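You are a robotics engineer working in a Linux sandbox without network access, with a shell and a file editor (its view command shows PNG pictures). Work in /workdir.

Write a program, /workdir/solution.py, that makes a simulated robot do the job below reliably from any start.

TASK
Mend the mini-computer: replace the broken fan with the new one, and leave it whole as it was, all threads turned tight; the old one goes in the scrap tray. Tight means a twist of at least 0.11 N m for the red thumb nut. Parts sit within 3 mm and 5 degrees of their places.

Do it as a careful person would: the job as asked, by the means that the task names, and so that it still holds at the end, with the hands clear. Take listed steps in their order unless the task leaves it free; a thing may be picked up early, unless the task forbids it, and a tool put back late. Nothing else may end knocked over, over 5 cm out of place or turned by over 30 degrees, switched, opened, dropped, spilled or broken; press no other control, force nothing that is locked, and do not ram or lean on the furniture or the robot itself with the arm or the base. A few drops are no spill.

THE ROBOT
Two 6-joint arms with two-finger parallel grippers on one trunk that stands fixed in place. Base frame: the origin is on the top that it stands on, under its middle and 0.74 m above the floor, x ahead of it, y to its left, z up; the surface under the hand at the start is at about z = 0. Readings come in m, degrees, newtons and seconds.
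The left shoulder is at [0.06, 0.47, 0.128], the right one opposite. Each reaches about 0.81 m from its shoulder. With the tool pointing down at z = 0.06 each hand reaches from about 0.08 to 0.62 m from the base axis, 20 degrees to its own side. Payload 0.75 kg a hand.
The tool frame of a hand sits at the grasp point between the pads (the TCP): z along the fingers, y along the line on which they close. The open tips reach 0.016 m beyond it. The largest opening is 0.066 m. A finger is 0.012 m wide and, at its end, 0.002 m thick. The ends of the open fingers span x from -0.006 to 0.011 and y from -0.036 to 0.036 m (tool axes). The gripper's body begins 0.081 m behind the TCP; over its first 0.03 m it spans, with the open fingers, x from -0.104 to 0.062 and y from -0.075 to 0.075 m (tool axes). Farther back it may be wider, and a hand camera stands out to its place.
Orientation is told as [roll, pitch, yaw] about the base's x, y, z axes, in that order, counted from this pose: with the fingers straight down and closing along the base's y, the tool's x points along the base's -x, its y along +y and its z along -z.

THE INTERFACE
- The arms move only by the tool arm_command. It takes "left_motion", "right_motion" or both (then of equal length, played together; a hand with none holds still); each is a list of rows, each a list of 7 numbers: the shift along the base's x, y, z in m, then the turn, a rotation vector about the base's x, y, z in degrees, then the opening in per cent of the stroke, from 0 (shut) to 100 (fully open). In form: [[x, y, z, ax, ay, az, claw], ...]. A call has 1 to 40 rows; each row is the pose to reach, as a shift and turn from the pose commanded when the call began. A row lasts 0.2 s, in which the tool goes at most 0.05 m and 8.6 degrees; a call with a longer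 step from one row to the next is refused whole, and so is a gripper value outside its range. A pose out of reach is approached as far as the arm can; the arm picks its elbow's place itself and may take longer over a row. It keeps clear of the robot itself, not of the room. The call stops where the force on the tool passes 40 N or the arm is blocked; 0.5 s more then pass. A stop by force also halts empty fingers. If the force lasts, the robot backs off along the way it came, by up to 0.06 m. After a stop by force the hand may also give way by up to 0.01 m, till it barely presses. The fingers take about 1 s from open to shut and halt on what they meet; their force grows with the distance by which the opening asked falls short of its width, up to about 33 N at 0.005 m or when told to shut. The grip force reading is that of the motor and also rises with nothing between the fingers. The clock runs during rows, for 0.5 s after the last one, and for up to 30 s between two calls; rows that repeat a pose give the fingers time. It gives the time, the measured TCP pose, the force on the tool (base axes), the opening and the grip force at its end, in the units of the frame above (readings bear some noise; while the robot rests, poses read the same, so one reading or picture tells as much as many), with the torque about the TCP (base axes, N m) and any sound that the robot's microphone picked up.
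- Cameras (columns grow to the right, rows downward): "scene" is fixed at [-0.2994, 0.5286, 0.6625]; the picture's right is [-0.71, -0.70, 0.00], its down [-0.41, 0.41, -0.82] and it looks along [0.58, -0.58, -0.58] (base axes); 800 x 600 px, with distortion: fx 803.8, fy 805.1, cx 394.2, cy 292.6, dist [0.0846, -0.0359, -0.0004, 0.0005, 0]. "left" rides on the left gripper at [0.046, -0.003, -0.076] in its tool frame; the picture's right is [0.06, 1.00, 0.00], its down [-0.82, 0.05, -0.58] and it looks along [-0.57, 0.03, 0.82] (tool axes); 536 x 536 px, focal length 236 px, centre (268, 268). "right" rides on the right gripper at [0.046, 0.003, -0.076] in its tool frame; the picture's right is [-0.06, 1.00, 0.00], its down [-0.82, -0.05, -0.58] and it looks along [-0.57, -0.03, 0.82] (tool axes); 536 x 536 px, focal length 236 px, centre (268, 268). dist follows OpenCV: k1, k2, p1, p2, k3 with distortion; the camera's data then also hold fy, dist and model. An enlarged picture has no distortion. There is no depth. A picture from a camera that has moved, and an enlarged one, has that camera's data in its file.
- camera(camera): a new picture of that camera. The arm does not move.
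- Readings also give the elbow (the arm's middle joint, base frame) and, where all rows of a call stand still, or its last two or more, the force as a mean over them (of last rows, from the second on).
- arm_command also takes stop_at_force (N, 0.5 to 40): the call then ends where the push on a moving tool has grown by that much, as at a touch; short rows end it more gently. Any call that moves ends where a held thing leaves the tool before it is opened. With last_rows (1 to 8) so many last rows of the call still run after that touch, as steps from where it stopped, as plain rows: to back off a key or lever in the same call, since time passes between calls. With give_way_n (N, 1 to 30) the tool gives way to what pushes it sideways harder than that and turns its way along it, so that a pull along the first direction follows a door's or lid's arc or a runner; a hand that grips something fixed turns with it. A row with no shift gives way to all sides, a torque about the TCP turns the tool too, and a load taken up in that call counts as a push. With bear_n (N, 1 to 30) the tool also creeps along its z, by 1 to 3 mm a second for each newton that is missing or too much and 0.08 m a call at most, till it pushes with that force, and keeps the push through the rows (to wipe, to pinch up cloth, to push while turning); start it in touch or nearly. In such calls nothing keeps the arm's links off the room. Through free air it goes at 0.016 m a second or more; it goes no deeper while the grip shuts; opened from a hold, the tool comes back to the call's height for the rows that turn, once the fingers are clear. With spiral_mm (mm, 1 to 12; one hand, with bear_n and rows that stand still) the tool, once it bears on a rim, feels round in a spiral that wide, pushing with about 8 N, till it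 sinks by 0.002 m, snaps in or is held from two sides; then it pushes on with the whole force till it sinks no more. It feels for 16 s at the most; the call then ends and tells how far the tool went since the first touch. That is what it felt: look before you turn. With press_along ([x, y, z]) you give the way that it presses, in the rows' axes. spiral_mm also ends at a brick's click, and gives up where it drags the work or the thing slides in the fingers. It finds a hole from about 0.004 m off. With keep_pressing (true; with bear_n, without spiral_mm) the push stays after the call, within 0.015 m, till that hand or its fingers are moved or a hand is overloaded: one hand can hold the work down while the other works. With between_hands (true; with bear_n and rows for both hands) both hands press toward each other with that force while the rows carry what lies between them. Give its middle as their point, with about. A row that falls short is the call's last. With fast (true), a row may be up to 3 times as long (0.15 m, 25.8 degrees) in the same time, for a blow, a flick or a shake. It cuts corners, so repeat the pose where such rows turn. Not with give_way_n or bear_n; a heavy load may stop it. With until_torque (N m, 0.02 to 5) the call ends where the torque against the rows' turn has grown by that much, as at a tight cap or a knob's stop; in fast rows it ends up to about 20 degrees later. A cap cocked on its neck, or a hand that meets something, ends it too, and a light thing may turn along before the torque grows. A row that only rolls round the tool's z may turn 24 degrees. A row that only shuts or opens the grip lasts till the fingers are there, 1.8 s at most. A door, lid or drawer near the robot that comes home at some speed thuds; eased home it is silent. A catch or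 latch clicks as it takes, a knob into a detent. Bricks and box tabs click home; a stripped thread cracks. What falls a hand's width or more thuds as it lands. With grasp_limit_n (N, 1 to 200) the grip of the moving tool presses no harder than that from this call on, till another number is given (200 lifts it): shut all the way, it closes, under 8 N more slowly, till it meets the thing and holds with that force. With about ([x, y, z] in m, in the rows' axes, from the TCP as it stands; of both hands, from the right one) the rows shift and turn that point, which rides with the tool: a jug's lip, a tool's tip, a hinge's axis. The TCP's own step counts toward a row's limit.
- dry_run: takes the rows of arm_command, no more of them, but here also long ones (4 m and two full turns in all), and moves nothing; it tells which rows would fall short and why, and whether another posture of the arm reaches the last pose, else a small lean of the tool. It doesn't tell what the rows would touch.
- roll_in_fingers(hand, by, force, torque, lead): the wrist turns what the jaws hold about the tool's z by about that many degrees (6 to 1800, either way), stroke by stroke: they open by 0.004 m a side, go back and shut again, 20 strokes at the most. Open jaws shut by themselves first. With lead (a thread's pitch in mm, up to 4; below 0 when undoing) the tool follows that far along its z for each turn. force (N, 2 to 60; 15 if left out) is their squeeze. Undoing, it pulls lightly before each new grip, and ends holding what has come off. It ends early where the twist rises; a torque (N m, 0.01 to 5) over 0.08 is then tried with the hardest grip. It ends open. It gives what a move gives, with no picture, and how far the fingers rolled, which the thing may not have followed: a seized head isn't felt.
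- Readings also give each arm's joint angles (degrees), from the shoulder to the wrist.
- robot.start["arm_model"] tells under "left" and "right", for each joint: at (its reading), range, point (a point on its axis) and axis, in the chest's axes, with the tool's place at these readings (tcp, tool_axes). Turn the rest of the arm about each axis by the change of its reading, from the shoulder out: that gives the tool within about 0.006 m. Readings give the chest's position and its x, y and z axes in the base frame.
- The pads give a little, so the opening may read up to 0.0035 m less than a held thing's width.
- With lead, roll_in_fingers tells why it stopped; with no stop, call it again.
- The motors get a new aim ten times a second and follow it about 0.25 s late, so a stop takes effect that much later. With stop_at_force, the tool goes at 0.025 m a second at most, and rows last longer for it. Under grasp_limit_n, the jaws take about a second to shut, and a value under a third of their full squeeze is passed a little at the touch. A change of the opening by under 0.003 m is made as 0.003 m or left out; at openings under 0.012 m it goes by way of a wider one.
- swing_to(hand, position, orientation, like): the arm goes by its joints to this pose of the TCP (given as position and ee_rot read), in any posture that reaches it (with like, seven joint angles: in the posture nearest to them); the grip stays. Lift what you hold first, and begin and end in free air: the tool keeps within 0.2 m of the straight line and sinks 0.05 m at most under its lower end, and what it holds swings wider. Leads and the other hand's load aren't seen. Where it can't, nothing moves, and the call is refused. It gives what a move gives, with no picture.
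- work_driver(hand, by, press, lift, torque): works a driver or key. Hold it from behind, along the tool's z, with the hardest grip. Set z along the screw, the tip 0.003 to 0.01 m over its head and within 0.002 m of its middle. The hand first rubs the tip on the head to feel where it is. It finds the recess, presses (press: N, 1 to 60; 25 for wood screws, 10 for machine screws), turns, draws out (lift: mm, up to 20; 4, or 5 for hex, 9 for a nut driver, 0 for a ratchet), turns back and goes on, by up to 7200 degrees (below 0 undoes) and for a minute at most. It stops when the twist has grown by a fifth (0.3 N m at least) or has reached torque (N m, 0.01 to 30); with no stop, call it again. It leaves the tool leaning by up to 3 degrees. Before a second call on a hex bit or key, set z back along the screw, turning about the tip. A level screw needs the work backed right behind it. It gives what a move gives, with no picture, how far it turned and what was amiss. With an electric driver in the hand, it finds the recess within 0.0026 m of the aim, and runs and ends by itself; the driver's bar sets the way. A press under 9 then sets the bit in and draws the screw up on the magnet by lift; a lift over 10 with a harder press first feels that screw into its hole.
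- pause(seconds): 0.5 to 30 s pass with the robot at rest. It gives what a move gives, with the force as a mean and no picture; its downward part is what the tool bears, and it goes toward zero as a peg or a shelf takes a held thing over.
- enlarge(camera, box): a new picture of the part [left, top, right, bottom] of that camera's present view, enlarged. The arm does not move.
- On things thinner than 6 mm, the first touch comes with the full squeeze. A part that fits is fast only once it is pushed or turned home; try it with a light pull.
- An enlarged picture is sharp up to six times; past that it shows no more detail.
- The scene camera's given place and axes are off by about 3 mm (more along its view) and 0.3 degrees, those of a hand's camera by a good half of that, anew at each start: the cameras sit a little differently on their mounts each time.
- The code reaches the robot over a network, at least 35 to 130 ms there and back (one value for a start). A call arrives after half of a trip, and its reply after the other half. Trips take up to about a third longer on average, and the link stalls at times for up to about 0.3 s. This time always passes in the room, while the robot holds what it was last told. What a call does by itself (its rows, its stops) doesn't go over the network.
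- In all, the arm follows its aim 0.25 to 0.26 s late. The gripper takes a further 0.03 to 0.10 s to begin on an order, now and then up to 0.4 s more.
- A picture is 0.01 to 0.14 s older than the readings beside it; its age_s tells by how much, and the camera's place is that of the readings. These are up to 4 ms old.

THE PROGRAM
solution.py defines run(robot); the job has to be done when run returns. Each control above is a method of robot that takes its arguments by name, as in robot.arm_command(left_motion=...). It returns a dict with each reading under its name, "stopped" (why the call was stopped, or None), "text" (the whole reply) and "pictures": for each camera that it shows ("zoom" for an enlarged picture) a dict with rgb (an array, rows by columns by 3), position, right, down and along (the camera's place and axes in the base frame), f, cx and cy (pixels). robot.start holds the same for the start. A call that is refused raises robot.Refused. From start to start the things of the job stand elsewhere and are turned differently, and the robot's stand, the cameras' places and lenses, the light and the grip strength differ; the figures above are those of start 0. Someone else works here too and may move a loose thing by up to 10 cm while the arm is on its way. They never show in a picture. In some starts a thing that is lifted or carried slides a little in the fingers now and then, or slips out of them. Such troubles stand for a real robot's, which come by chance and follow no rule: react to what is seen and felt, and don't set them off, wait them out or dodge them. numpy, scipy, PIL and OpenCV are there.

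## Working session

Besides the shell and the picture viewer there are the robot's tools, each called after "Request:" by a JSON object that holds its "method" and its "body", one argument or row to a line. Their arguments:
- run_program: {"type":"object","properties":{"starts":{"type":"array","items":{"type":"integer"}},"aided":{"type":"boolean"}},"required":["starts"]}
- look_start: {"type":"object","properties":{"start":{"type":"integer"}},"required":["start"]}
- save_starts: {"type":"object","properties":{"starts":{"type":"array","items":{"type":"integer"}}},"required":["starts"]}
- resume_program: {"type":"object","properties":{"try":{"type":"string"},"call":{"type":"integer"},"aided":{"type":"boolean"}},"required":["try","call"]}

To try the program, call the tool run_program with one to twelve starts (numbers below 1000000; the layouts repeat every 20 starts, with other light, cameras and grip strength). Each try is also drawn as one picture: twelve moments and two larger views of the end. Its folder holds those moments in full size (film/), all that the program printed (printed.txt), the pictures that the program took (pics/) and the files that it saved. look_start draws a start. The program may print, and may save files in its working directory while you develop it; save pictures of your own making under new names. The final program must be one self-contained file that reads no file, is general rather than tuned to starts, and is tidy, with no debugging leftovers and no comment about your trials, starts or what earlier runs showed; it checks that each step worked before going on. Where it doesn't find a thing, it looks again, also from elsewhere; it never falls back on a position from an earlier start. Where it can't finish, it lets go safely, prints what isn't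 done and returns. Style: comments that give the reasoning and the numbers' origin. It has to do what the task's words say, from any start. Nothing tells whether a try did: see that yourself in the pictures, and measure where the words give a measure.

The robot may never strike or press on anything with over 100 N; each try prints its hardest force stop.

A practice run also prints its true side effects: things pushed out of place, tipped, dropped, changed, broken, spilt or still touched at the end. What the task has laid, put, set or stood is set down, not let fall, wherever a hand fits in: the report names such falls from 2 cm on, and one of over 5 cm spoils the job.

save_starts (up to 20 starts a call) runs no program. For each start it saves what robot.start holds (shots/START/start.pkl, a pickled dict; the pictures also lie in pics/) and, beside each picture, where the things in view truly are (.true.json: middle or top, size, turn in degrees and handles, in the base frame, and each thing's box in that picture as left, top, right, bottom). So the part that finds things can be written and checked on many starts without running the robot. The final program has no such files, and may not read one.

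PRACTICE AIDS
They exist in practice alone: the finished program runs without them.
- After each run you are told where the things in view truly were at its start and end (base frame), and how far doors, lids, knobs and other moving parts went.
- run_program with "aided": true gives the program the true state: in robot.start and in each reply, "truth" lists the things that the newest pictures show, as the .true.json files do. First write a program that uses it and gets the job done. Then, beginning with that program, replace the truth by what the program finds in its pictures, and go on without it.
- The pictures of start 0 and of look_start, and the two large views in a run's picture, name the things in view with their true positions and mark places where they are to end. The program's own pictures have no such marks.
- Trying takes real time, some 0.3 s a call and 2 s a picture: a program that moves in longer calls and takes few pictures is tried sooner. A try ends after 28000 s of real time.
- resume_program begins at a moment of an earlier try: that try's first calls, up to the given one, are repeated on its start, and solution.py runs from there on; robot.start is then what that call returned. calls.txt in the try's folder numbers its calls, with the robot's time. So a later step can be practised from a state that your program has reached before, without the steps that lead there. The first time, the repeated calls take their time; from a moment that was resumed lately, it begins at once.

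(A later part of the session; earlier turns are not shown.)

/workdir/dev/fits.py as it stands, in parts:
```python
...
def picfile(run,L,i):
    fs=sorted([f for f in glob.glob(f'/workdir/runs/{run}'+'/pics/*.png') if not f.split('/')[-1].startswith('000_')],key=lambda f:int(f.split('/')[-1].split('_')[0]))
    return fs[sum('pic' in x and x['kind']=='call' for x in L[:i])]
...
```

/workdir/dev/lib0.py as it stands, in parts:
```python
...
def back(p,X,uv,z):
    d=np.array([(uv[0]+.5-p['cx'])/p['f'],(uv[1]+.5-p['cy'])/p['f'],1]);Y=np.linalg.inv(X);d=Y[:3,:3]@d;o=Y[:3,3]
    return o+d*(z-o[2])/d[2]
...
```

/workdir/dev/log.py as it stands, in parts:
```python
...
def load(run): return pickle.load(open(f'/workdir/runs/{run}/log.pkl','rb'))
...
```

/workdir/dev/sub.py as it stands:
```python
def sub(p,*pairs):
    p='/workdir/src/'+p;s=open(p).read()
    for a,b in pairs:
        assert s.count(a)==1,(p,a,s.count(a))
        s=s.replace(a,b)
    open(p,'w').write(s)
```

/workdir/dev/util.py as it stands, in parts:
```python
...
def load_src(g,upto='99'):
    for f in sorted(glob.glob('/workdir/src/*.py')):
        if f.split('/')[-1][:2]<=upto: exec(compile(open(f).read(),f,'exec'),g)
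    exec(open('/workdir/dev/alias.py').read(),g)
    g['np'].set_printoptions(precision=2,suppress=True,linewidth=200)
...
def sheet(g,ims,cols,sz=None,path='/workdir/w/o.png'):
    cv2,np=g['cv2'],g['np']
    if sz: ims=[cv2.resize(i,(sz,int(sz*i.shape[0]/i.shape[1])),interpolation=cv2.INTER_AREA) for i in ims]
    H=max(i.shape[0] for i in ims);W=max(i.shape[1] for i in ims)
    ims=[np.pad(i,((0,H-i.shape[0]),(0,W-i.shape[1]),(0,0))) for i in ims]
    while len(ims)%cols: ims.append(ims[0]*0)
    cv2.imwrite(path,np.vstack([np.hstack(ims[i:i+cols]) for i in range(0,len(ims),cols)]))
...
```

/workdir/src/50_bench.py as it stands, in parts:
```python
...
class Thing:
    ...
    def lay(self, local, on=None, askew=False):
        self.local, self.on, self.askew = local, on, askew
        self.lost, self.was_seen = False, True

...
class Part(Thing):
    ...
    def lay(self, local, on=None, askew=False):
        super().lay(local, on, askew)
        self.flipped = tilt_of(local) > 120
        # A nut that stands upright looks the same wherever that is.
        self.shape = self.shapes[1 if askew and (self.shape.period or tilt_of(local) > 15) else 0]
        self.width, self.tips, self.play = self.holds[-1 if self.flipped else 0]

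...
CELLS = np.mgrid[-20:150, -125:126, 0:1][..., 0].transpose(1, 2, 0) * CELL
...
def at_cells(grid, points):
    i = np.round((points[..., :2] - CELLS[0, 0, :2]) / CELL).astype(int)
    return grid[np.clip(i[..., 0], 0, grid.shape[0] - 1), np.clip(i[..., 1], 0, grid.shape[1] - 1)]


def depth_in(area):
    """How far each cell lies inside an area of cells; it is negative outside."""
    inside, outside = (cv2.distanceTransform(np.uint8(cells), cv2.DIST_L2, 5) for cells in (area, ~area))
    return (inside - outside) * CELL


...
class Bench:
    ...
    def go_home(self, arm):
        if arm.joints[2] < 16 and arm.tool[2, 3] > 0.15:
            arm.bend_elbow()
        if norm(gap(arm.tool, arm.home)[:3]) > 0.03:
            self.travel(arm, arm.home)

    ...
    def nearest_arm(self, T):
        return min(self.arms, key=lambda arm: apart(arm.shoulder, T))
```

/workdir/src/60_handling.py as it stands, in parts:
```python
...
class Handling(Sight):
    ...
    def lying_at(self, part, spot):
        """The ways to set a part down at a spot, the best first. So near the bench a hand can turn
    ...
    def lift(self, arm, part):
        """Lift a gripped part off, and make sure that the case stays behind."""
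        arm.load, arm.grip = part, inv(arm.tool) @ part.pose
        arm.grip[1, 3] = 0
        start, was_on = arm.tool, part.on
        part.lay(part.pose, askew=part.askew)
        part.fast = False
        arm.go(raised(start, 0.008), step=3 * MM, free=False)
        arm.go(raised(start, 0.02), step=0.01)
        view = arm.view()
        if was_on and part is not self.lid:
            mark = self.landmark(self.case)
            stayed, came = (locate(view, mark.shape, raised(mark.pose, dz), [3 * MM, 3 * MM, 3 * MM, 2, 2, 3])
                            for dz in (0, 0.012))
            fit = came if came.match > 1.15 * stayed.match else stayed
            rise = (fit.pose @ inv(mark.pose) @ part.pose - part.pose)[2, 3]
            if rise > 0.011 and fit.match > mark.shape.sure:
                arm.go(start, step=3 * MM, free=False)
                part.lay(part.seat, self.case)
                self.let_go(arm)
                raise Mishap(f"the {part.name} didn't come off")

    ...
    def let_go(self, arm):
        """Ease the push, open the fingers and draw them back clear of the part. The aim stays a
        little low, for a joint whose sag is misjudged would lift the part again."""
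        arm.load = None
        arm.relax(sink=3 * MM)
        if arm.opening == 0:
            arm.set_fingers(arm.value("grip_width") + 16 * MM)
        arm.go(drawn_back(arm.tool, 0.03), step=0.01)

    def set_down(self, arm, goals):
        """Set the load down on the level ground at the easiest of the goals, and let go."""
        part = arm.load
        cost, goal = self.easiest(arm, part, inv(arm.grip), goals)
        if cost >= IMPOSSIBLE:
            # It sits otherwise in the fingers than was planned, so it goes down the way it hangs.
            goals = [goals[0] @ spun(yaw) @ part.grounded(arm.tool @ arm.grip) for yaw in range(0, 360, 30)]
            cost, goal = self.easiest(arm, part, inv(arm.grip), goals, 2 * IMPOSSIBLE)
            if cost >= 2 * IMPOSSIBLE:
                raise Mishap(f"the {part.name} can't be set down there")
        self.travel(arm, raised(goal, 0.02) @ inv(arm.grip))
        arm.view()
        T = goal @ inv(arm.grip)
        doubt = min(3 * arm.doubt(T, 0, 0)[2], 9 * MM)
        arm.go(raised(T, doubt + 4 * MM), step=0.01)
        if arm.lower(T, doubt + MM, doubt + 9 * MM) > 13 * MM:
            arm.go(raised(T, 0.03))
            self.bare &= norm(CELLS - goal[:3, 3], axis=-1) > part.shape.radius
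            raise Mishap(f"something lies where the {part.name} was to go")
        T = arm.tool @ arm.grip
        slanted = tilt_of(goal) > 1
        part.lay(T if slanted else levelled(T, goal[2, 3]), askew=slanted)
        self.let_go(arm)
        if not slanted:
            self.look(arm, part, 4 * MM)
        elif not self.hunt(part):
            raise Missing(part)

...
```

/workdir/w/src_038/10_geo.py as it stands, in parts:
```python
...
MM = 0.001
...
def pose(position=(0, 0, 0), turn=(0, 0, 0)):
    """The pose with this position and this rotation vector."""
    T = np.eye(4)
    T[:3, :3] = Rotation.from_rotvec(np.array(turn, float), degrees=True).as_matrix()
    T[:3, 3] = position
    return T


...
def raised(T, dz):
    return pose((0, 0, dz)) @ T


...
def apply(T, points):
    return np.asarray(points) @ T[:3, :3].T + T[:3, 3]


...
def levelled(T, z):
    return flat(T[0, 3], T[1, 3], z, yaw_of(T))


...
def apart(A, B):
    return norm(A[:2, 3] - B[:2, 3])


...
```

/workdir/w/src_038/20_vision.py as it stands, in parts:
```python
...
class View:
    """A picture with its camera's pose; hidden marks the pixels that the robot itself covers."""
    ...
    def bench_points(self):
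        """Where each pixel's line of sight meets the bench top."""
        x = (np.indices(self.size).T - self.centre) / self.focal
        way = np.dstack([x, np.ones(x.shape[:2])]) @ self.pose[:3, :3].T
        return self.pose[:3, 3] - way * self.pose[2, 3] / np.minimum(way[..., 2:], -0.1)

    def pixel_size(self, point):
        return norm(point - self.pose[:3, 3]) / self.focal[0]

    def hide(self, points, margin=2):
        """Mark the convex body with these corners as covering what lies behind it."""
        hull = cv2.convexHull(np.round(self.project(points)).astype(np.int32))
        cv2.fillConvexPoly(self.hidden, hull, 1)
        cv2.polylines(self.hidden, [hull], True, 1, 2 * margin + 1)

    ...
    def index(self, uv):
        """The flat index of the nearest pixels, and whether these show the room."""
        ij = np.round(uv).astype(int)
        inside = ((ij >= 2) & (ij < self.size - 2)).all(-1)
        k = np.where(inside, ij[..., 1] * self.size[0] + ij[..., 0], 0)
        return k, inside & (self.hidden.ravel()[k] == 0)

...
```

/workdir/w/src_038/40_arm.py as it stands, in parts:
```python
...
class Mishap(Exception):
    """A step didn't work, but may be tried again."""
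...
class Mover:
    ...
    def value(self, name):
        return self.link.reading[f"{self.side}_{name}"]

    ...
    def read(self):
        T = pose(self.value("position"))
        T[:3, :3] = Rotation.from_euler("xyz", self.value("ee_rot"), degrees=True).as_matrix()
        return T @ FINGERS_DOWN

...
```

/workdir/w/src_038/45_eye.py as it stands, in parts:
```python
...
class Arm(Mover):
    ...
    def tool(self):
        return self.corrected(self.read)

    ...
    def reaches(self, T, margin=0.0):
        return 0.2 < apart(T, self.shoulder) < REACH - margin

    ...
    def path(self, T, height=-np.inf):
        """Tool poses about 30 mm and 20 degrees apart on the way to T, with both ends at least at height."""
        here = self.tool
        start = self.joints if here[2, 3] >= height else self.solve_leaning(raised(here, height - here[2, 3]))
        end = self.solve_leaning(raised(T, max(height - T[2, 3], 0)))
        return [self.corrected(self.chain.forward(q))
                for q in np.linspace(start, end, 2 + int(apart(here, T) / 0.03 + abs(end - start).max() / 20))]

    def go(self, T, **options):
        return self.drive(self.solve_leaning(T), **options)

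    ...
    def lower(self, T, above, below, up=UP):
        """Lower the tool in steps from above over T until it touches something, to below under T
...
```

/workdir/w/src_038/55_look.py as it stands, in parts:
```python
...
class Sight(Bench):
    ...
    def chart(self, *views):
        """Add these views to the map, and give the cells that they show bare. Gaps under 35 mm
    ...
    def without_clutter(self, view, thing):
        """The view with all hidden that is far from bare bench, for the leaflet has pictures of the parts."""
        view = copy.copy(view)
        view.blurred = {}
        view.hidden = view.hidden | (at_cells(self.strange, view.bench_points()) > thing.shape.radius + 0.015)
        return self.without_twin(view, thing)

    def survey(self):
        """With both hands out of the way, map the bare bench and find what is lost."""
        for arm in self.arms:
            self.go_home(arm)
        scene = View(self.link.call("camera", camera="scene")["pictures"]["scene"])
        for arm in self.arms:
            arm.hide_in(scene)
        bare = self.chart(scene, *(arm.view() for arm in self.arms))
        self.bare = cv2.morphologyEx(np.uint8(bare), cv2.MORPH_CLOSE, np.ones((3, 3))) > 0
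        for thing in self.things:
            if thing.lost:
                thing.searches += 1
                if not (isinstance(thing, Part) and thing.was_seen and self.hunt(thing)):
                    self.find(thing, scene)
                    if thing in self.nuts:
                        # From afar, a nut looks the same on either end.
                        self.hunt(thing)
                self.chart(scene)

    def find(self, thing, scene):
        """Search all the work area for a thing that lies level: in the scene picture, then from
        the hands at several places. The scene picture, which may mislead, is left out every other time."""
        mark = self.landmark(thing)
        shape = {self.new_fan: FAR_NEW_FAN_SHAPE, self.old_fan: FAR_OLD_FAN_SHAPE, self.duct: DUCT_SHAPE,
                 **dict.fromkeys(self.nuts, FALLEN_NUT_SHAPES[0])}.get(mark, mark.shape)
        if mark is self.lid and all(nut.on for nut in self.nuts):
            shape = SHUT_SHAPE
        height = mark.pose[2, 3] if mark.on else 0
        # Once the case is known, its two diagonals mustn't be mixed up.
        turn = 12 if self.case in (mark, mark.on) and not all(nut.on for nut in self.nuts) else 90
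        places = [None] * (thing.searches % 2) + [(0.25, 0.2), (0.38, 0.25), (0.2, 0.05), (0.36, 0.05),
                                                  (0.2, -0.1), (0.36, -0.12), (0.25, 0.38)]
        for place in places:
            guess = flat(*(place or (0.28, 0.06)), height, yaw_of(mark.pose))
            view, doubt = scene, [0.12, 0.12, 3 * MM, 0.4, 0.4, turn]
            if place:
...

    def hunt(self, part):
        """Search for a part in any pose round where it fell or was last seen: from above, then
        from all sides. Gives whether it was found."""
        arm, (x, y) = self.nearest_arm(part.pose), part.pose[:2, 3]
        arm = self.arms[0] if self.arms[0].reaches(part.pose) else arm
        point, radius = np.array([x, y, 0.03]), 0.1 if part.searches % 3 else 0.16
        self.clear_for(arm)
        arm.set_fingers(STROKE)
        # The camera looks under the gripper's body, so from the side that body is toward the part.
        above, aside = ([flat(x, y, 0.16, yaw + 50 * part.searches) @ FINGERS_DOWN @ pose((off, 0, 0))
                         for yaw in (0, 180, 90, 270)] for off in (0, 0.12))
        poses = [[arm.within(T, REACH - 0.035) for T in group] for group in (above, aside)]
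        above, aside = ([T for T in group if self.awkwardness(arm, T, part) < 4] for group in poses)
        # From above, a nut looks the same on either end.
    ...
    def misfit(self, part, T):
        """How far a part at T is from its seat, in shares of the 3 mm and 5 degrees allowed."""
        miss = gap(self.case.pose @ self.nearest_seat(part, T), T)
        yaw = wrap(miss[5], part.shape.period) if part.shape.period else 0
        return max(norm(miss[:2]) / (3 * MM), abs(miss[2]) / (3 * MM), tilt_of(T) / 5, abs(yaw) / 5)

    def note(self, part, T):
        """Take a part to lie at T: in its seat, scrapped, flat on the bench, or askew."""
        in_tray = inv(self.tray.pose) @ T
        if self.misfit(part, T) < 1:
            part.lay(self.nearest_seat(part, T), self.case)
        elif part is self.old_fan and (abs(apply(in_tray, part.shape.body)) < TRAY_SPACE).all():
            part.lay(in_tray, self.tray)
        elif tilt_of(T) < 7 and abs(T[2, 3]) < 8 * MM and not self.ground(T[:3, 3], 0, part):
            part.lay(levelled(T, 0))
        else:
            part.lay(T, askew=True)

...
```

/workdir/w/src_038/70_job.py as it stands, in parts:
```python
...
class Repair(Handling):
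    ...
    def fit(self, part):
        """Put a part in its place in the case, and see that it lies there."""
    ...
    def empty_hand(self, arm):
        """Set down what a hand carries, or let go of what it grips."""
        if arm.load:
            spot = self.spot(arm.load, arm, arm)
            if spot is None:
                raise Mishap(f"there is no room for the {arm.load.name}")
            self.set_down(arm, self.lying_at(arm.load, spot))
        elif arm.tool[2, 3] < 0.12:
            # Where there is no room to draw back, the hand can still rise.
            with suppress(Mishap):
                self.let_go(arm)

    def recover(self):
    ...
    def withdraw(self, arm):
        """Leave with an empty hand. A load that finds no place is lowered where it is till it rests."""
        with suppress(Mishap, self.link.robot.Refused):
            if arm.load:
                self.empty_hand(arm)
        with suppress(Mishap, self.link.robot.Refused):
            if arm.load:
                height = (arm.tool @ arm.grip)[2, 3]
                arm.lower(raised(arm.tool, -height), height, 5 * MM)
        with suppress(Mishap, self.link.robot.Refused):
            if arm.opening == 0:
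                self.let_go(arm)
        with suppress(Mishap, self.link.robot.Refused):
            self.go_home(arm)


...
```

```bash
cd /workdir; cat dev/hook.py; cat dev/log.py; cat dev/util.py; cat dev/build.py
```

```text
# ---- development hook (not part of the program)
import pickle,time,sys,traceback
np.set_printoptions(precision=2,suppress=True,linewidth=200)
NEW_FAN_SHAPE,FALLEN_NEW_FAN_SHAPE,EDGE_NEW_FAN_SHAPE=NEW_FAN_SHAPES
OLD_FAN_SHAPE,FALLEN_OLD_FAN_SHAPE,EDGE_OLD_FAN_SHAPE=OLD_FAN_SHAPES
STANDING_NUT_SHAPE,FLIPPED_NUT_SHAPE,LYING_NUT_SHAPE=FALLEN_NUT_SHAPES
SHAFT_SHAPE,TIP_SHAPE=STUD_SHAPES
LOG=[];_call=Link.call;_locate=locate;_run=run;_T0=time.time();_state=dict(n=0)
def _where():
    f=sys._getframe(2);n=[]
    while f and f.f_code.co_name!='run':
        if f.f_code.co_name not in('<lambda>','send','drive','go','call','<listcomp>','_w'): n.append(f.f_code.co_name)
        f=f.f_back
    return '/'.join(n[::-1])
def _c(self,control,**k):
    _state['link']=self;_state['n']+=1
    try: r=_call(self,control,**k)
    except Exception as e:
        LOG.append(dict(kind='refused',control=control,args=k,where=_where(),why=str(e)));raise
    e=dict(kind='call',n=_state['n'],control=control,args=k,where=_where(),real=time.time()-_T0,r={a:b for a,b in r.items() if a not in('pictures','text','truth')},truth=r.get('truth'),
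        text=[l for l in r.get('text','').split('\n') if not l.startswith(('left','right','chest','time','truth'))])
    if 'job' in _state: e['arms']={a.side:dict(command=a.command.copy(),lag=a.lag.copy(),error=a.error.value.copy(),grip=a.grip.copy(),load=a.load and a.load.name) for a in _state['job'].arms}
    for p in r.get('pictures',{}).values():
        p['id']=len(LOG);e['pic']={a:b for a,b in p.items() if a!='rgb'}
    LOG.append(e);return r
Link.call=_c
def locate(view,shape,guess,doubt):
    t=time.time();f=_locate(view,shape,guess,doubt)
    if 'support' in _where(): return f
    LOG.append(dict(kind='fit',where=_where(),pic=view.data.get('id'),cam=view.pose.copy(),hidden=cv2.imencode('.png',view.hidden)[1],shape=[k for k,v in globals().items() if v is shape][0],guess=guess.copy(),doubt=np.array(doubt),pose=f.pose.copy(),match=f.match,shown=f.shown,spread=f.spread,t=time.time()-t))
    return f
_la=locate_askew
def locate_askew(view,shape,point,radius):
    t=time.time();n=len(LOG);f=_la(view,shape,point,radius);del LOG[n:]
    C=_state['job'].case.pose if _where().endswith('hunt') else np.eye(4);point=apply(C,point)
    LOG.append(dict(kind='fit',askew=(point,radius),where=_where()+'/ASKEW',pic=view.data.get('id'),cam=C@view.pose,hidden=cv2.imencode('.png',view.hidden)[1],shape=[k for k,v in globals().items() if v is shape][0],guess=pose(point),doubt=None,pose=C@f.pose,match=f.match,shown=f.shown,spread=f.spread,t=time.time()-t))
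    return f
_su=support
def support(views,shape,T):
    r=_su(views,shape,T);LOG.append(dict(kind='note',where=_where(),text='support %s tilt %.0f %s'%([k for k,v in globals().items() if v is shape][0],tilt_of(r[1]),r[0])));return r
_ch=Handling.choose
def _c2(self,part,goals_of,square):
    t=time.time();r=_ch(self,part,goals_of,square);LOG.append(dict(kind='note',where=_where(),text='choose %s sq%d -> %.2f %s (%.1f s)'%(part.name,square,r[0],r[1] and r[1].side,time.time()-t)));return r
Handling.choose=_c2
_drive=Mover.drive
def _w(self,q,*a,**k):
    q0,lag=self.joints,self.lag.copy();r=_drive(self,q,*a,**k)
    LOG.append(dict(kind='drive',side=self.side,where=_where(),q0=q0,q=q,q1=self.joints,lag=lag,T0=self.chain.forward(q0),T=self.chain.forward(q),T1=self.read,free=k.get('free',True)));return r
Mover.drive=_w
_init=Repair.__init__
def _i(self,robot): _init(self,robot);_state['job']=self;LOG.append(dict(kind='init',mount={a.side:a.mount for a in self.arms},start={k:v for k,v in robot.start.items() if k!='pictures'}))
Repair.__init__=_i
_mi=Mishap.__init__
def _m(self,*a): _mi(self,*a);LOG.append(dict(kind='mishap',why=str(a),where=_where()))
Mishap.__init__=_m
_sv=Sight.survey
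def _s(self): _sv(self);LOG.append(dict(kind='map',bare=np.packbits(self.bare),strange=np.packbits(self.strange>0),poses={t.name+str(i):t.pose.copy() for i,t in enumerate(self.things)}))
Sight.survey=_s
def run(robot):
    try: _run(robot)
    finally:
        pickle.dump(LOG,open('log.pkl','wb'));print('real %.0f s, fits %.0f s'%(time.time()-_T0,sum(e['t'] for e in LOG if e['kind']=='fit')))
"""log.py run [from [to]] [-v]: prints a run's log"""
import sys;sys.path.insert(0,'/workdir/dev')
from util import *
load_src(globals(),'25');G=globals()
def load(run): return pickle.load(open(f'/workdir/runs/{run}/log.pkl','rb'))
def short(w): return '/'.join(w.split('/')[-4:])
def P(T): return '(%.1f %.1f %.1f y%.1f t%.1f)'%(*(T[:3,3]*1e3),yaw_of(T),min(tilt_of(T),180-tilt_of(T)))
if __name__=='__main__':
    a=[x for x in sys.argv[1:] if x[0]!='-'];L=load(a[0]);lo=int(a[1]) if len(a)>1 else 0;hi=int(a[2]) if len(a)>2 else 10**6;n=0;last=None
    brief='-b' in sys.argv;fits='-f' in sys.argv
    for i,e in enumerate(L):
        if e['kind']=='call': n=e['n']
        if not lo<=n<=hi: continue
        if e['kind']=='call':
            top=e['where'].split('/')[0];r=e['r']
            if brief or fits:
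                w='/'.join(e['where'].split('/')[:2])
                if brief and w!=last and not w.startswith(('unscrew/turn','unscrew/centre','screw_on/turn','screw_on/centre')): print(n,'t%.0f'%r.get('time_s',0),w)
                last=w
                if r.get('stopped') and 'until_torque' not in e['args']: print(n,'STOP',r['stopped'])
                continue
            if e['control'] in('camera','enlarge'): continue
            h=e['args'].get('hand') or ('left' if 'left_motion' in e['args'] else 'right');T=readpose(G,r,h);rows=e['args'].get(h+'_motion')
            print(n,'t%.0f'%r['time_s'],short(e['where'])[-34:],h[0],len(rows) if rows else e['control'],P(T@FINGERS_DOWN),'F',np.round(r[h+'_ft_force']).astype(int).tolist(),'Tz %.2f'%r[h+'_torque'][2],'w%.1f'%(r[h+'_grip_width']*1e3),r['stopped'] or '',r.get('heard') or '',e['text'] if '-v' in sys.argv else '')
        elif e['kind']=='fit' and not brief:
            d=gap(e['guess'],e['pose']);print('  ',n,'fit#%d'%i,short(e['where'])[-26:],e['shape'][:-6],P(e['pose']),'d',np.round(d*[1e3,1e3,1e3,1,1,1],1).tolist(),'m%.2f s%.2f'%(e['match'],e['shown']))
        elif e['kind']=='note': print('  ',n,'NOTE',short(e['where']),e['text'])
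        elif e['kind'] in('mishap','refused'): print('  ',n,e['kind'].upper(),e['where'],e['why'][:200])
import glob,pickle,json,sys
def load_src(g,upto='99'):
    for f in sorted(glob.glob('/workdir/src/*.py')):
        if f.split('/')[-1][:2]<=upto: exec(compile(open(f).read(),f,'exec'),g)
    exec(open('/workdir/dev/alias.py').read(),g)
    g['np'].set_printoptions(precision=2,suppress=True,linewidth=200)
def draw(g,view,items,scale=1):
    cv2,np=g['cv2'],g['np']
    im=view.data['rgb'][:,:,::-1].copy();im=(255*(im/255)**0.8).astype(np.uint8)
    im[view.hidden>0]=(im[view.hidden>0]*0.7+[60,0,0]).astype(np.uint8)
    im=cv2.resize(im,None,fx=scale,fy=scale,interpolation=cv2.INTER_CUBIC)
    for (E,T),col in zip(items,[(0,255,0),(255,0,255),(0,255,255),(255,255,0)]*5):
        for a in view.crossing(E,T)[1]:
            if abs(a).max()<3000: cv2.circle(im,(int((a[0]+.5)*scale*16-8),int((a[1]+.5)*scale*16-8)),12,col,-1,cv2.LINE_AA,4)
    return im
def sheet(g,ims,cols,sz=None,path='/workdir/w/o.png'):
    cv2,np=g['cv2'],g['np']
    if sz: ims=[cv2.resize(i,(sz,int(sz*i.shape[0]/i.shape[1])),interpolation=cv2.INTER_AREA) for i in ims]
    H=max(i.shape[0] for i in ims);W=max(i.shape[1] for i in ims)
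    ims=[np.pad(i,((0,H-i.shape[0]),(0,W-i.shape[1]),(0,0))) for i in ims]
    while len(ims)%cols: ims.append(ims[0]*0)
    cv2.imwrite(path,np.vstack([np.hstack(ims[i:i+cols]) for i in range(0,len(ims),cols)]))
def plots(grid,cols,w=260,h=230,path='/workdir/w/o.png',line=False):
    """grid: list of (title,[(x,y),...])"""
    import cv2,numpy as np
    ims=[];C=[(0,0,220),(0,160,0),(220,0,0),(0,160,220),(200,0,200),(160,160,0),(0,0,0),(120,120,120),(0,90,140)]
    for t,S in grid:
        im=np.full((h,w,3),255,np.uint8);S=[(np.array(x,float),np.array(y,float)) for x,y in S]
        X=np.concatenate([x for x,y in S]);Y=np.concatenate([y for x,y in S]);x0,x1,y0,y1=X.min(),X.max()+1e-9,Y.min(),Y.max()+1e-9
        f=lambda x,y:(int(8+(x-x0)/(x1-x0)*(w-16)),int(h-16-(y-y0)/(y1-y0)*(h-34)))
        cv2.line(im,f(x0,0),f(x1,0),(200,200,200));cv2.line(im,f(0,y0),f(0,y1),(200,200,200))
        for i,(x,y) in enumerate(S):
            for k,(a,b) in enumerate(zip(x,y)):
                cv2.circle(im,f(a,b),2,C[i%9],-1)
                if line and k: cv2.line(im,f(x[k-1],y[k-1]),f(a,b),C[i%9])
        cv2.putText(im,f'{t} y {y0:.2f}..{y1:.2f}',(3,12),0,.42,(0,0,0));cv2.putText(im,f'x {x0:.2f}..{x1:.2f}',(3,h-3),0,.42,(0,0,0));cv2.rectangle(im,(0,0),(w,h),(0,0,0));ims.append(im)
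    while len(ims)%cols: ims.append(ims[0]*0)
    cv2.imwrite(path,np.vstack([np.hstack(ims[i:i+cols]) for i in range(0,len(ims),cols)]))
def readpose(g,r,h):
    T=g['pose'](r[h+'_position']);T[:3,:3]=g['Rotation'].from_euler('xyz',r[h+'_ee_rot'],degrees=True).as_matrix();return T@g['FINGERS_DOWN']
def rectify(g,v,T,z,half,res,c=(0,0)):
    cv2,np=g['cv2'],g['np'];a=np.arange(-half,half+1e-6,res);X,Y=np.meshgrid(a+c[0],-a+c[1])
    uv=v.project(g['apply'](T,np.stack([X,Y,0*X+z],-1)*1e-3)).astype(np.float32)
    return cv2.remap(v.data['rgb'][:,:,::-1].copy(),uv,None,cv2.INTER_CUBIC)
"""build.py [extra files...]: concatenates src into solution.py, then the extras"""
import glob,sys
s=''.join(open(f).read() for f in sorted(glob.glob('/workdir/src/*.py')))
for f in sys.argv[1:]: s+='\n'+open(f).read()
open('/workdir/solution.py','w').write(s);compile(s,'solution.py','exec');print(len(s.split('\n')),'lines')
```

```bash
cd /workdir; export OMP_NUM_THREADS=1 OPENBLAS_NUM_THREADS=1; cat > w/red.py <<'EOF'
import sys,time;sys.path.insert(0,'dev')
from fits import *
run=sys.argv[1];L=load(run);n0=int(sys.argv[2])
ims=[]
for i,e in enumerate(L):
    if e['kind']=='call' and 'pic' in e and e['n']>=n0 and e['where'].split('/')[-1] in('survey','view') and 'hunt' not in e['where'] and 'survey' in e['where'] and len(ims)<6:
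        f=picfile(run,L,i);print(e['n'],e['where'],f,[(t['name'],np.round(t['centre'],3)) for t in e['truth'] if 'nut' in t['name'] and 'centre' in t])
        im=cv2.imread(f);s=cv2.GaussianBlur(im[:,:,::-1].astype(np.float32)+12,(0,0),.7);red=(s[...,0]-s[...,1])/(s[...,0]+s[...,1])
        m=np.clip(red*600,0,255).astype(np.uint8)
        ims+= [im,np.dstack([m,m,m])]
ims=[ims[0],ims[2],ims[4],ims[1],ims[3],ims[5]]
sheet(G,ims,3,620)
EOF
python3 w/red.py 039_start462 800
```

```text
802 _run/recover/_s/survey /workdir/runs/039_start462/pics/845_scene.png [('red thumb nut', array([0.18, 0.16, 0.01])), ('red thumb nut', array([0.62, 0.26, 0.01]))]
803 _run/recover/_s/survey/<genexpr>/view /workdir/runs/039_start462/pics/846_left.png [('red thumb nut', array([0.18, 0.16, 0.01])), ('red thumb nut', array([0.62, 0.26, 0.01]))]
804 _run/recover/_s/survey/<genexpr>/view /workdir/runs/039_start462/pics/847_right.png [('red thumb nut', array([0.18, 0.16, 0.01])), ('red thumb nut', array([0.62, 0.26, 0.01]))]
```

View /workdir/w/o.png

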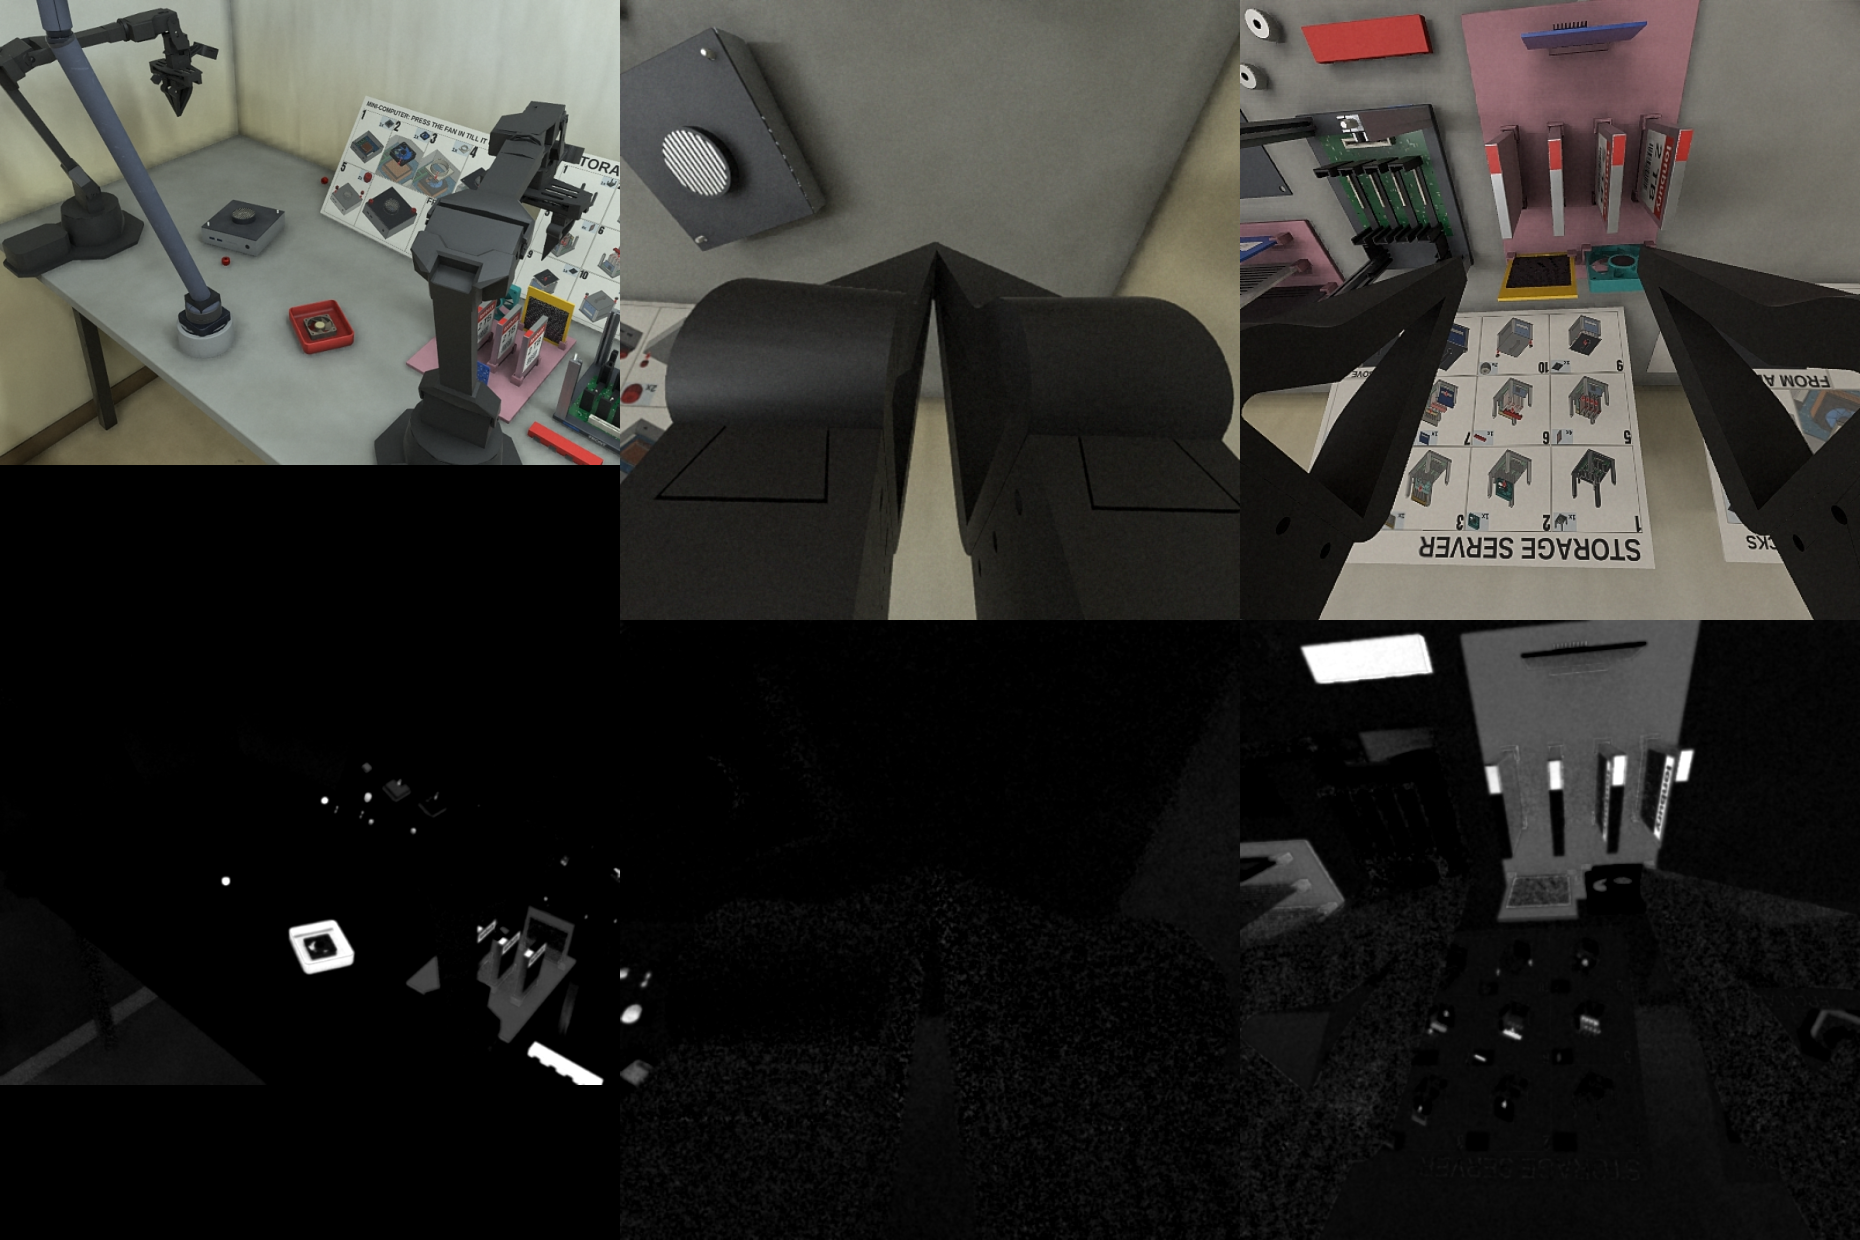

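```bash
cd /workdir; export OMP_NUM_THREADS=1 OPENBLAS_NUM_THREADS=1; cp -r src w/src_039; cat > /tmp/e.py <<'EOF'
from sub import sub
sub('55_look.py',
('''                thing.searches += 1
                if not (isinstance(thing, Part) and thing.was_seen and self.hunt(thing)):
                    self.find(thing, scene)
                    if thing in self.nuts:
                        # From afar, a nut looks the same on either end.
                        self.hunt(thing)
                self.chart(scene)
''','''                thing.searches += 1
                places = [thing.pose] if isinstance(thing, Part) and thing.was_seen else []
                if thing in self.nuts:
                    places += self.red_spots(thing, scene)[:3]
                if not any(self.hunt(thing, place) for place in places):
                    self.find(thing, scene)
                    if thing in self.nuts:
                        # From afar, a nut looks the same on either end.
                        self.hunt(thing, thing.pose)
                self.chart(scene)

    def red_spots(self, nut, scene):
        """A nut may roll far, but stands out by its colour. Gives the places where the scene picture
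        shows a red spot of about its size, first those that are near and on the open bench."""
        view = self.without_clutter(scene, nut)
        red = np.uint8(view.smooth[..., 0] > 1.6 * view.smooth[..., 1])
        _, _, sizes, middles = cv2.connectedComponentsWithStats(red)
        k, seen = view.index(middles[1:])
        points = view.bench_points().reshape(-1, 3)[k[seen]]
        places = [pose(point) for point, area in zip(points, sizes[1:, cv2.CC_STAT_AREA][seen])
                  if 0.5 < np.sqrt(area) * view.pixel_size(point) / nut.width < 1.5]
        return sorted((T for T in places if apart(T, nut.pose) < 0.4),
                      key=lambda T: apart(T, nut.pose) + 10 * max(at_cells(self.strange, T[:3, 3]), 0))
'''),
('''    def hunt(self, part):
        """Search for a part in any pose round where it fell or was last seen: from above, then
        from all sides. Gives whether it was found."""
        arm, (x, y) = self.nearest_arm(part.pose), part.pose[:2, 3]
        arm = self.arms[0] if self.arms[0].reaches(part.pose) else arm
        point,''','''    def hunt(self, part, place):
        """Search for a part in any pose round a place: from above, then from all sides. Gives
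        whether it was found."""
        arm, (x, y) = self.arms[0] if self.arms[0].reaches(place) else self.nearest_arm(place), place[:2, 3]
        point,'''),
('''        in_tray = inv(self.tray.pose) @ T
        if self.misfit(part, T) < 1:
''','''        in_tray = inv(self.tray.pose) @ T
        # A nut that has just fallen on to its stud jams when it is turned, so it has to be lifted off first.
        if self.misfit(part, T) < 1 and (part.askew or part not in self.nuts):
'''))
sub('60_handling.py',
('''        start, was_on = arm.tool, part.on
''','''        start, was_in_place = arm.tool, self.misfit(part, part.pose) < 3
'''),
('''        if was_on and part is not self.lid:
''','''        if was_in_place and part is not self.lid:
'''),
('''            if rise > 0.011 and fit.match > mark.shape.sure:
                arm.go(start, step=3 * MM, free=False)
                part.lay(part.seat, self.case)
''','''            # A nut that is still caught tips the case, whose weight then holds the soft arm back.
            caught = part in self.nuts and arm.value("ft_force")[2] < -8 and arm.tool[2, 3] < start[2, 3] + 0.013
            if caught or rise > 0.011 and fit.match > mark.shape.sure:
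                arm.go(start, step=3 * MM, free=False)
                part.lay(raised(part.seat, -part.thread / 4), self.case)
'''),
('''        elif not self.hunt(part):
''','''        elif not self.hunt(part, part.pose):
'''))
sub('70_job.py',
('''        """Set down what a hand carries, or let go of what it grips."""
        if arm.load:
            spot = self.spot(arm.load, arm, arm)
            if spot is None:
                raise Mishap(f"there is no room for the {arm.load.name}")
            self.set_down(arm, self.lying_at(arm.load, spot))
        elif arm.tool[2, 3] < 0.12:
            # Where there is no room to draw back, the hand can still rise.
            with suppress(Mishap):
                self.let_go(arm)
''','''        """Set down what a hand carries, or let go of what it grips. A load that finds no place in
        two tries is lowered where it is till it rests."""
        part, failures = arm.load, (Mishap, self.link.robot.Refused)
        for _ in range(2):
            spot = self.spot(part, arm, arm) if arm.load else None
            if spot is not None:
                with suppress(*failures):
                    self.set_down(arm, self.lying_at(part, spot))
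        if arm.load:
            height = (arm.tool @ arm.grip)[2, 3]
            with suppress(*failures):
                arm.lower(raised(arm.tool, -height), height, 5 * MM)
            part.lay(arm.tool @ arm.grip, askew=True)
            part.lost = True
        # Where there is no room to draw back, the hand can still rise.
        if arm.load or arm.tool[2, 3] < 0.12:
            with suppress(*failures):
                self.let_go(arm)
'''),
('''        """Leave with an empty hand. A load that finds no place is lowered where it is till it rests."""
        with suppress(Mishap, self.link.robot.Refused):
            if arm.load:
                self.empty_hand(arm)
        with suppress(Mishap, self.link.robot.Refused):
            if arm.load:
                height = (arm.tool @ arm.grip)[2, 3]
                arm.lower(raised(arm.tool, -height), height, 5 * MM)
        with suppress(Mishap, self.link.robot.Refused):
            if arm.opening == 0:
                self.let_go(arm)
        with suppress(Mishap, self.link.robot.Refused):
            self.go_home(arm)
''','''        if arm.opening == 0:
            self.empty_hand(arm)
        with suppress(Mishap, self.link.robot.Refused):
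            self.go_home(arm)
'''))
EOF
cd dev; PYTHONPATH=. python3 /tmp/e.py; cd ..; grep -n "hunt(" src/*.py; cat src/10_geo.py | sed -n 1,97p; sed -n 1,193p src/25_shapes.py | grep -n -i "nut\|class\|body" | head -50
```

```text
src/55_look.py:77:                if not any(self.hunt(thing, place) for place in places):
src/55_look.py:81:                        self.hunt(thing, thing.pose)
src/55_look.py:126:    def hunt(self, part, place):
src/60_handling.py:187:        elif not self.hunt(part, part.pose):
import copy
from contextlib import suppress
from functools import partial

import cv2
import numpy as np
from numpy.linalg import inv, norm
from scipy.spatial.transform import Rotation

MM = 0.001
UP = np.array([0.0, 0.0, 1.0])


# ---------------------------------------------------------------- poses (4 x 4; m and degrees)

def pose(position=(0, 0, 0), turn=(0, 0, 0)):
    """The pose with this position and this rotation vector."""
    T = np.eye(4)
    T[:3, :3] = Rotation.from_rotvec(np.array(turn, float), degrees=True).as_matrix()
    T[:3, 3] = position
    return T


def from_axes(axes, position):
    """The pose nearest to three rounded axes."""
    u, _, v = np.linalg.svd(np.array(axes, float).T)
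    T = pose(position)
    T[:3, :3] = u @ v
    return T


def flat(x, y, z, yaw):
    return pose((x, y, z), (0, 0, yaw))


def spun(yaw):
    return flat(0, 0, 0, yaw)


def raised(T, dz):
    return pose((0, 0, dz)) @ T


def drawn_back(T, distance):
    """Tool pose T, drawn back along the fingers."""
    return T @ pose((0, 0, -distance))


def apply(T, points):
    return np.asarray(points) @ T[:3, :3].T + T[:3, 3]


def turn_of(R):
    return Rotation.from_matrix(R[:3, :3]).as_rotvec(degrees=True)


def gap(A, B):
    """The shift and the turn, in base axes, that take pose A to pose B."""
    return np.r_[B[:3, 3] - A[:3, 3], turn_of(B[:3, :3] @ A[:3, :3].T)]


def moved(T, step):
    """The inverse of gap: T after that shift, and that turn about its own origin."""
    out = pose(T[:3, 3] + step[:3], step[3:])
    out[:3, :3] = out[:3, :3] @ T[:3, :3]
    return out


def angle_about(axis, a, b):
    """The angle about an axis from vector a to vector b."""
    return np.degrees(np.arctan2(np.cross(a, b) @ axis, a @ b - (a @ axis) * (b @ axis)))


def yaw_of(T):
    return np.degrees(np.arctan2(T[1, 0] - T[0, 1], T[0, 0] + T[1, 1]))


def tilt_of(T):
    return np.degrees(np.arccos(np.clip(T[2, 2], -1, 1)))


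def levelled(T, z):
    return flat(T[0, 3], T[1, 3], z, yaw_of(T))


def wrap(angle, period=360.0):
    return (angle + period / 2) % period - period / 2


def apart(A, B):
    return norm(A[:2, 3] - B[:2, 3])


# The tool's axes with the fingers straight down and no yaw.
FINGERS_DOWN = np.diag([-1.0, 1.0, -1.0, 1.0])
UPSIDE_DOWN = pose(turn=(180, 0, 0))

38:# Points on the gripper's body, on its camera and on the wrist, in tool axes.
45:class Shape:
69:        self.body = np.array([[*c, z] for c in corners for z in (0, height)]) * MM
70:        self.cloud = np.mgrid[-1:1:4j, -1:1:4j, 0:1:2j].reshape(3, -1).T * self.body.max(0)
126:    """The outline of a red, convex body through these rings (radius, z), as seen from its x side
142:def fallen_nut_shapes():
143:    """A nut that stands upright, upside down, and that lies on its side. Its knurled, chamfered body
147:        body, in_body = silhouette([(8, 3), (9.3, 4.3), (9.3, 12.7), (8, 14)], angle)
149:        outline = body[~in_collar(body.point)] + collar[~in_body(collar.point)]
160:# A nut rises by this much, in turns of 0.8 mm, before it is off its thread.
166:NUT_SHAPE = Shape(circle(8.75, 13.1, -REDDER, n=44) + circle(2.78, 14, WARMER, n=24), circle(8.2, 14, ANY, n=16),
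168:FALLEN_NUT_SHAPES = fallen_nut_shapes()
185:# From afar only the nuts tell which of the lid's diagonals is which.
```

```bash
cd /workdir; export OMP_NUM_THREADS=1 OPENBLAS_NUM_THREADS=1; cat > w/red2.py <<'EOF'
import sys,time;sys.path.insert(0,'dev')
import fits
from util import *
load_src(globals(),'70')
st0=pickle.load(open('runs/014_start5/home.pkl','rb'))[0]
class Fake:
    start=st0;Refused=ValueError
j=Repair(Fake());sh=CELLS.shape[:2];n=sh[0]*sh[1]
ranks=[]
for run in sorted(glob.glob('runs/039_*')+glob.glob('runs/038_*')):
    run=run.split('/')[-1]
    try:L=pickle.load(open(f'runs/{run}/log.pkl','rb'))
    except Exception: continue
    m=None;out=[]
    for i,e in enumerate(L):
        if e['kind']=='map': m=e
        if m and e['kind']=='call' and e['control']=='camera' and e['args']['camera']=='scene':
            j.strange=depth_in(np.unpackbits(m['strange'])[:n].reshape(sh)>0)
            nuts=[np.array(t['centre']) for t in e['truth'] or [] if 'nut' in t['name'] and 'centre' in t and t['centre'][2]<.02]
            if not nuts: continue
            v=View(dict(e['pic'],rgb=cv2.imread(fits.picfile(run,L,i))[:,:,::-1].copy()))
            for c in nuts:
                nut=j.nuts[0];j.nuts[1].lost=True;nut.lay(levelled(m['poses']['case0'],0))
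                S=j.red_spots(nut,v);d=[norm(T[:2,3]-c[:2]) for T in S]
                r=int(np.argmin(d)) if d and min(d)<.04 else -1
                ranks.append(r);out.append('%d/%d'%(r,len(S)))
    print(run,' '.join(out[:26]))
print(np.unique(ranks,return_counts=True))
EOF
python3 w/red2.py
```

```text
038_start379 1/2 0/2 1/2 0/4 1/4 0/4 1/4 0/4 1/4 0/4 1/4 0/4 1/4 0/4 1/4 0/5 1/5 0/5 1/5 0/5 1/5 0/5 1/5 0/5 1/5 0/5
038_start440 1/2 1/2 1/2 1/2 0/2 1/2 0/2 1/2 0/2 1/3 0/3 0/3 1/3 0/3 1/3 2/5 3/5
038_start441 1/2 0/2 1/2 0/2 1/2 0/3 1/3
038_start442 1/2 0/2 1/2 0/2 1/2 0/2 1/2 0/2 1/2 0/2 1/2 0/2 1/2 0/2 1/2
038_start443 1/2 1/3 1/3 0/3 1/3 0/3 1/3 0/3 1/3 0/3 1/3 0/3 1/3 0/3 1/3 0/3
038_start444 1/2 1/2 0/2 0/2 1/2 1/3 0/3 1/4 0/4
038_start445 1/3 0/3 1/3 0/4 1/4 0/4 1/4 0/4 1/4 0/5 1/5 0/4 1/4 0/4 1/4 0/5 1/5 0/5 1/5 0/4 1/4 0/4 1/4
038_start446 1/2 1/2 1/2 1/2 1/2 1/2 1/2 1/2 1/2 0/2 1/2 0/2 1/2 0/2 1/2 0/2 1/2 1/3 2/3 2/4 3/4 0/2 1/2
038_start447 1/2 1/2 1/2 1/2 0/2 1/2 0/2 1/2 0/2 2/3 1/3 1/2 0/2 1/2 0/2
038_start448 1/2 1/2 0/2 1/2 0/2 1/2 0/2 1/2 0/2 1/2 0/2 1/2 0/2 0/2 1/2 0/2 1/2 0/2 1/2
038_start449 1/2 1/2 1/2 0/2 1/2 0/2 1/2 0/2 1/2 0/2 1/2 0/2 1/2 0/3 1/3 0/2 1/2 0/2 1/2
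038_start450 1/2 0/2 1/2 0/2 1/2 0/2 1/2 0/2 1/2 0/5 1/5 0/5 1/5 0/5 1/5 0/6 1/6
039_start451 1/2 1/2 0/2 1/2 0/2 1/2 0/2 1/2 0/2 1/2 0/2 2/3 0/3 2/3 0/3 2/3 0/3 2/3 2/3 2/4
039_start452 0/4 0/4 0/4 0/4 0/4 0/4 0/4 0/4 0/4 0/4 1/4 1/4 -1/4 1/4 -1/4 1/4 -1/4 0/5 -1/5
039_start453 1/2 1/2 0/2 1/2 0/2 1/2 0/2 1/2 4/8 6/8 0/4 2/4
039_start454 
039_start455 1/2 1/2 1/2 1/2 0/2 1/2 0/2 2/5 1/5 1/4 0/4 1/5 0/5 2/6 0/6 2/6 0/6 1/6 0/6 1/6 0/6
039_start456 1/2 1/2 1/2 1/2 1/2 1/2 1/2 1/2 1/2 1/2 1/2 0/2 1/2 0/2 1/2 0/2 2/4 1/4 1/3 0/3 1/3
039_start457 1/3 1/3 1/3 1/3 1/3 1/3 1/3 1/3 1/3 0/3 1/3 0/3 0/3 1/3 0/5 1/5 1/5 1/5
039_start458 1/2 1/2 0/2 1/2 0/2 1/2 0/2 1/2 0/2 1/3 0/3 1/3 0/3 -1/2 -1/2
039_start459 1/2 1/2 1/2 0/2 1/2 0/2 1/2 0/2 1/3 0/3 1/3 0/3 1/3 0/3 1/3
039_start460 1/3 1/3 1/3 0/3 1/3 0/3 1/3 0/3 1/3 0/3 1/3 0/3 2/4 0/4 2/4 0/4 2/4 0/4 2/4 0/4 2/4 0/4
039_start461 1/2 1/3 1/3 1/3 1/3 1/3 0/3 1/3 0/3 1/3 1/5 1/4 1/4 1/3 1/4 1/4 1/3 1/3 1/4
039_start462 1/2 1/2 1/2 0/2 1/2 0/2 1/2 0/2 1/2 0/3 1/3 0/3 2/3 0/3 2/3 0/3 2/3 0/3 2/3 0/3 2/3 0/3 2/3 0/3 2/3 0/3
(array([-1,  0,  1,  2,  3,  4,  6]), array([  6, 178, 234,  28,   2,   1,   1]))
```

```bash
cd /workdir; export OMP_NUM_THREADS=1 OPENBLAS_NUM_THREADS=1; cat > /tmp/e.py <<'EOF'
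from sub import sub
sub('55_look.py',
('''        view = self.without_clutter(scene, nut)
        red =''','''        view = self.without_clutter(scene, nut)
        for thing in self.things:
            if not thing.lost:
                view.hide(apply(thing.pose, thing.shape.body))
        red ='''))
EOF
cd dev; PYTHONPATH=. python3 /tmp/e.py; cd ..
python3 - <<'EOF'
s=open('w/red2.py').read()
s=s.replace("            v=View(","""            for k,t in enumerate(j.things):
                if t not in j.nuts: t.lay(m['poses'][t.name+str(k)])
            v=View(""")
open('w/red2.py','w').write(s)
EOF
python3 w/red2.py | tail -14
```

```text
038_start450 0/1 0/2 1/2 0/2 1/2 0/2 1/2 0/2 1/2 0/3 1/3 0/3 1/3 0/3 1/3 0/4 1/4
039_start451 0/1 1/2 0/2 1/2 0/2 1/2 0/2 1/2 0/2 1/2 0/2 1/2 0/2 1/2 0/2 1/2 0/2 0/1 0/1 0/2
039_start452 0/3 0/3 0/3 0/3 0/3 0/3 0/3 0/3 0/3 0/3 0/3 0/3 -1/3 0/3 -1/3 0/3 -1/3 -1/2 -1/2
039_start453 0/1 0/1 0/2 1/2 0/2 1/2 0/2 1/2 0/2 1/2 0/2 1/2
039_start454 
039_start455 0/1 0/1 0/1 1/2 0/2 1/2 0/2 1/4 0/4 1/4 0/4 1/5 0/5 1/5 0/5 1/5 0/5 1/5 0/5 1/5 0/5
039_start456 0/1 0/1 0/1 0/1 0/1 0/1 0/1 0/1 0/1 0/1 1/2 0/2 1/2 0/2 1/2 0/2 1/2 0/2 1/2 0/2 0/1
039_start457 0/2 0/2 0/2 0/2 0/2 0/2 0/2 0/2 1/3 0/3 1/3 0/3 0/3 1/3 0/5 1/5 0/4 0/4
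039_start458 0/1 1/2 0/2 1/2 0/2 1/2 0/2 1/2 0/2 1/3 0/3 1/3 0/3 -1/1 -1/1
039_start459 0/1 0/1 1/2 0/2 1/2 0/2 1/2 0/2 1/3 0/3 1/3 0/3 1/3 0/3 0/2
039_start460 0/2 0/2 1/3 0/3 1/3 0/3 1/3 0/3 1/3 0/3 1/3 0/3 1/3 0/3 1/3 0/3 1/3 0/3 1/3 0/3 1/3 0/3
039_start461 0/1 0/2 0/2 0/2 0/2 0/2 0/3 1/3 0/3 1/3 0/2 0/1 0/1 0/1 1/2 1/2 1/2 1/2 0/1
039_start462 0/1 0/1 0/1 0/2 1/2 0/2 1/2 0/2 1/2 0/2 1/2 0/2 1/2 0/2 1/2 0/2 1/2 0/2 1/2 0/2 1/2 0/2 1/2 0/2 1/2 0/2
(array([-1,  0,  1]), array([ 18, 263, 169]))
```

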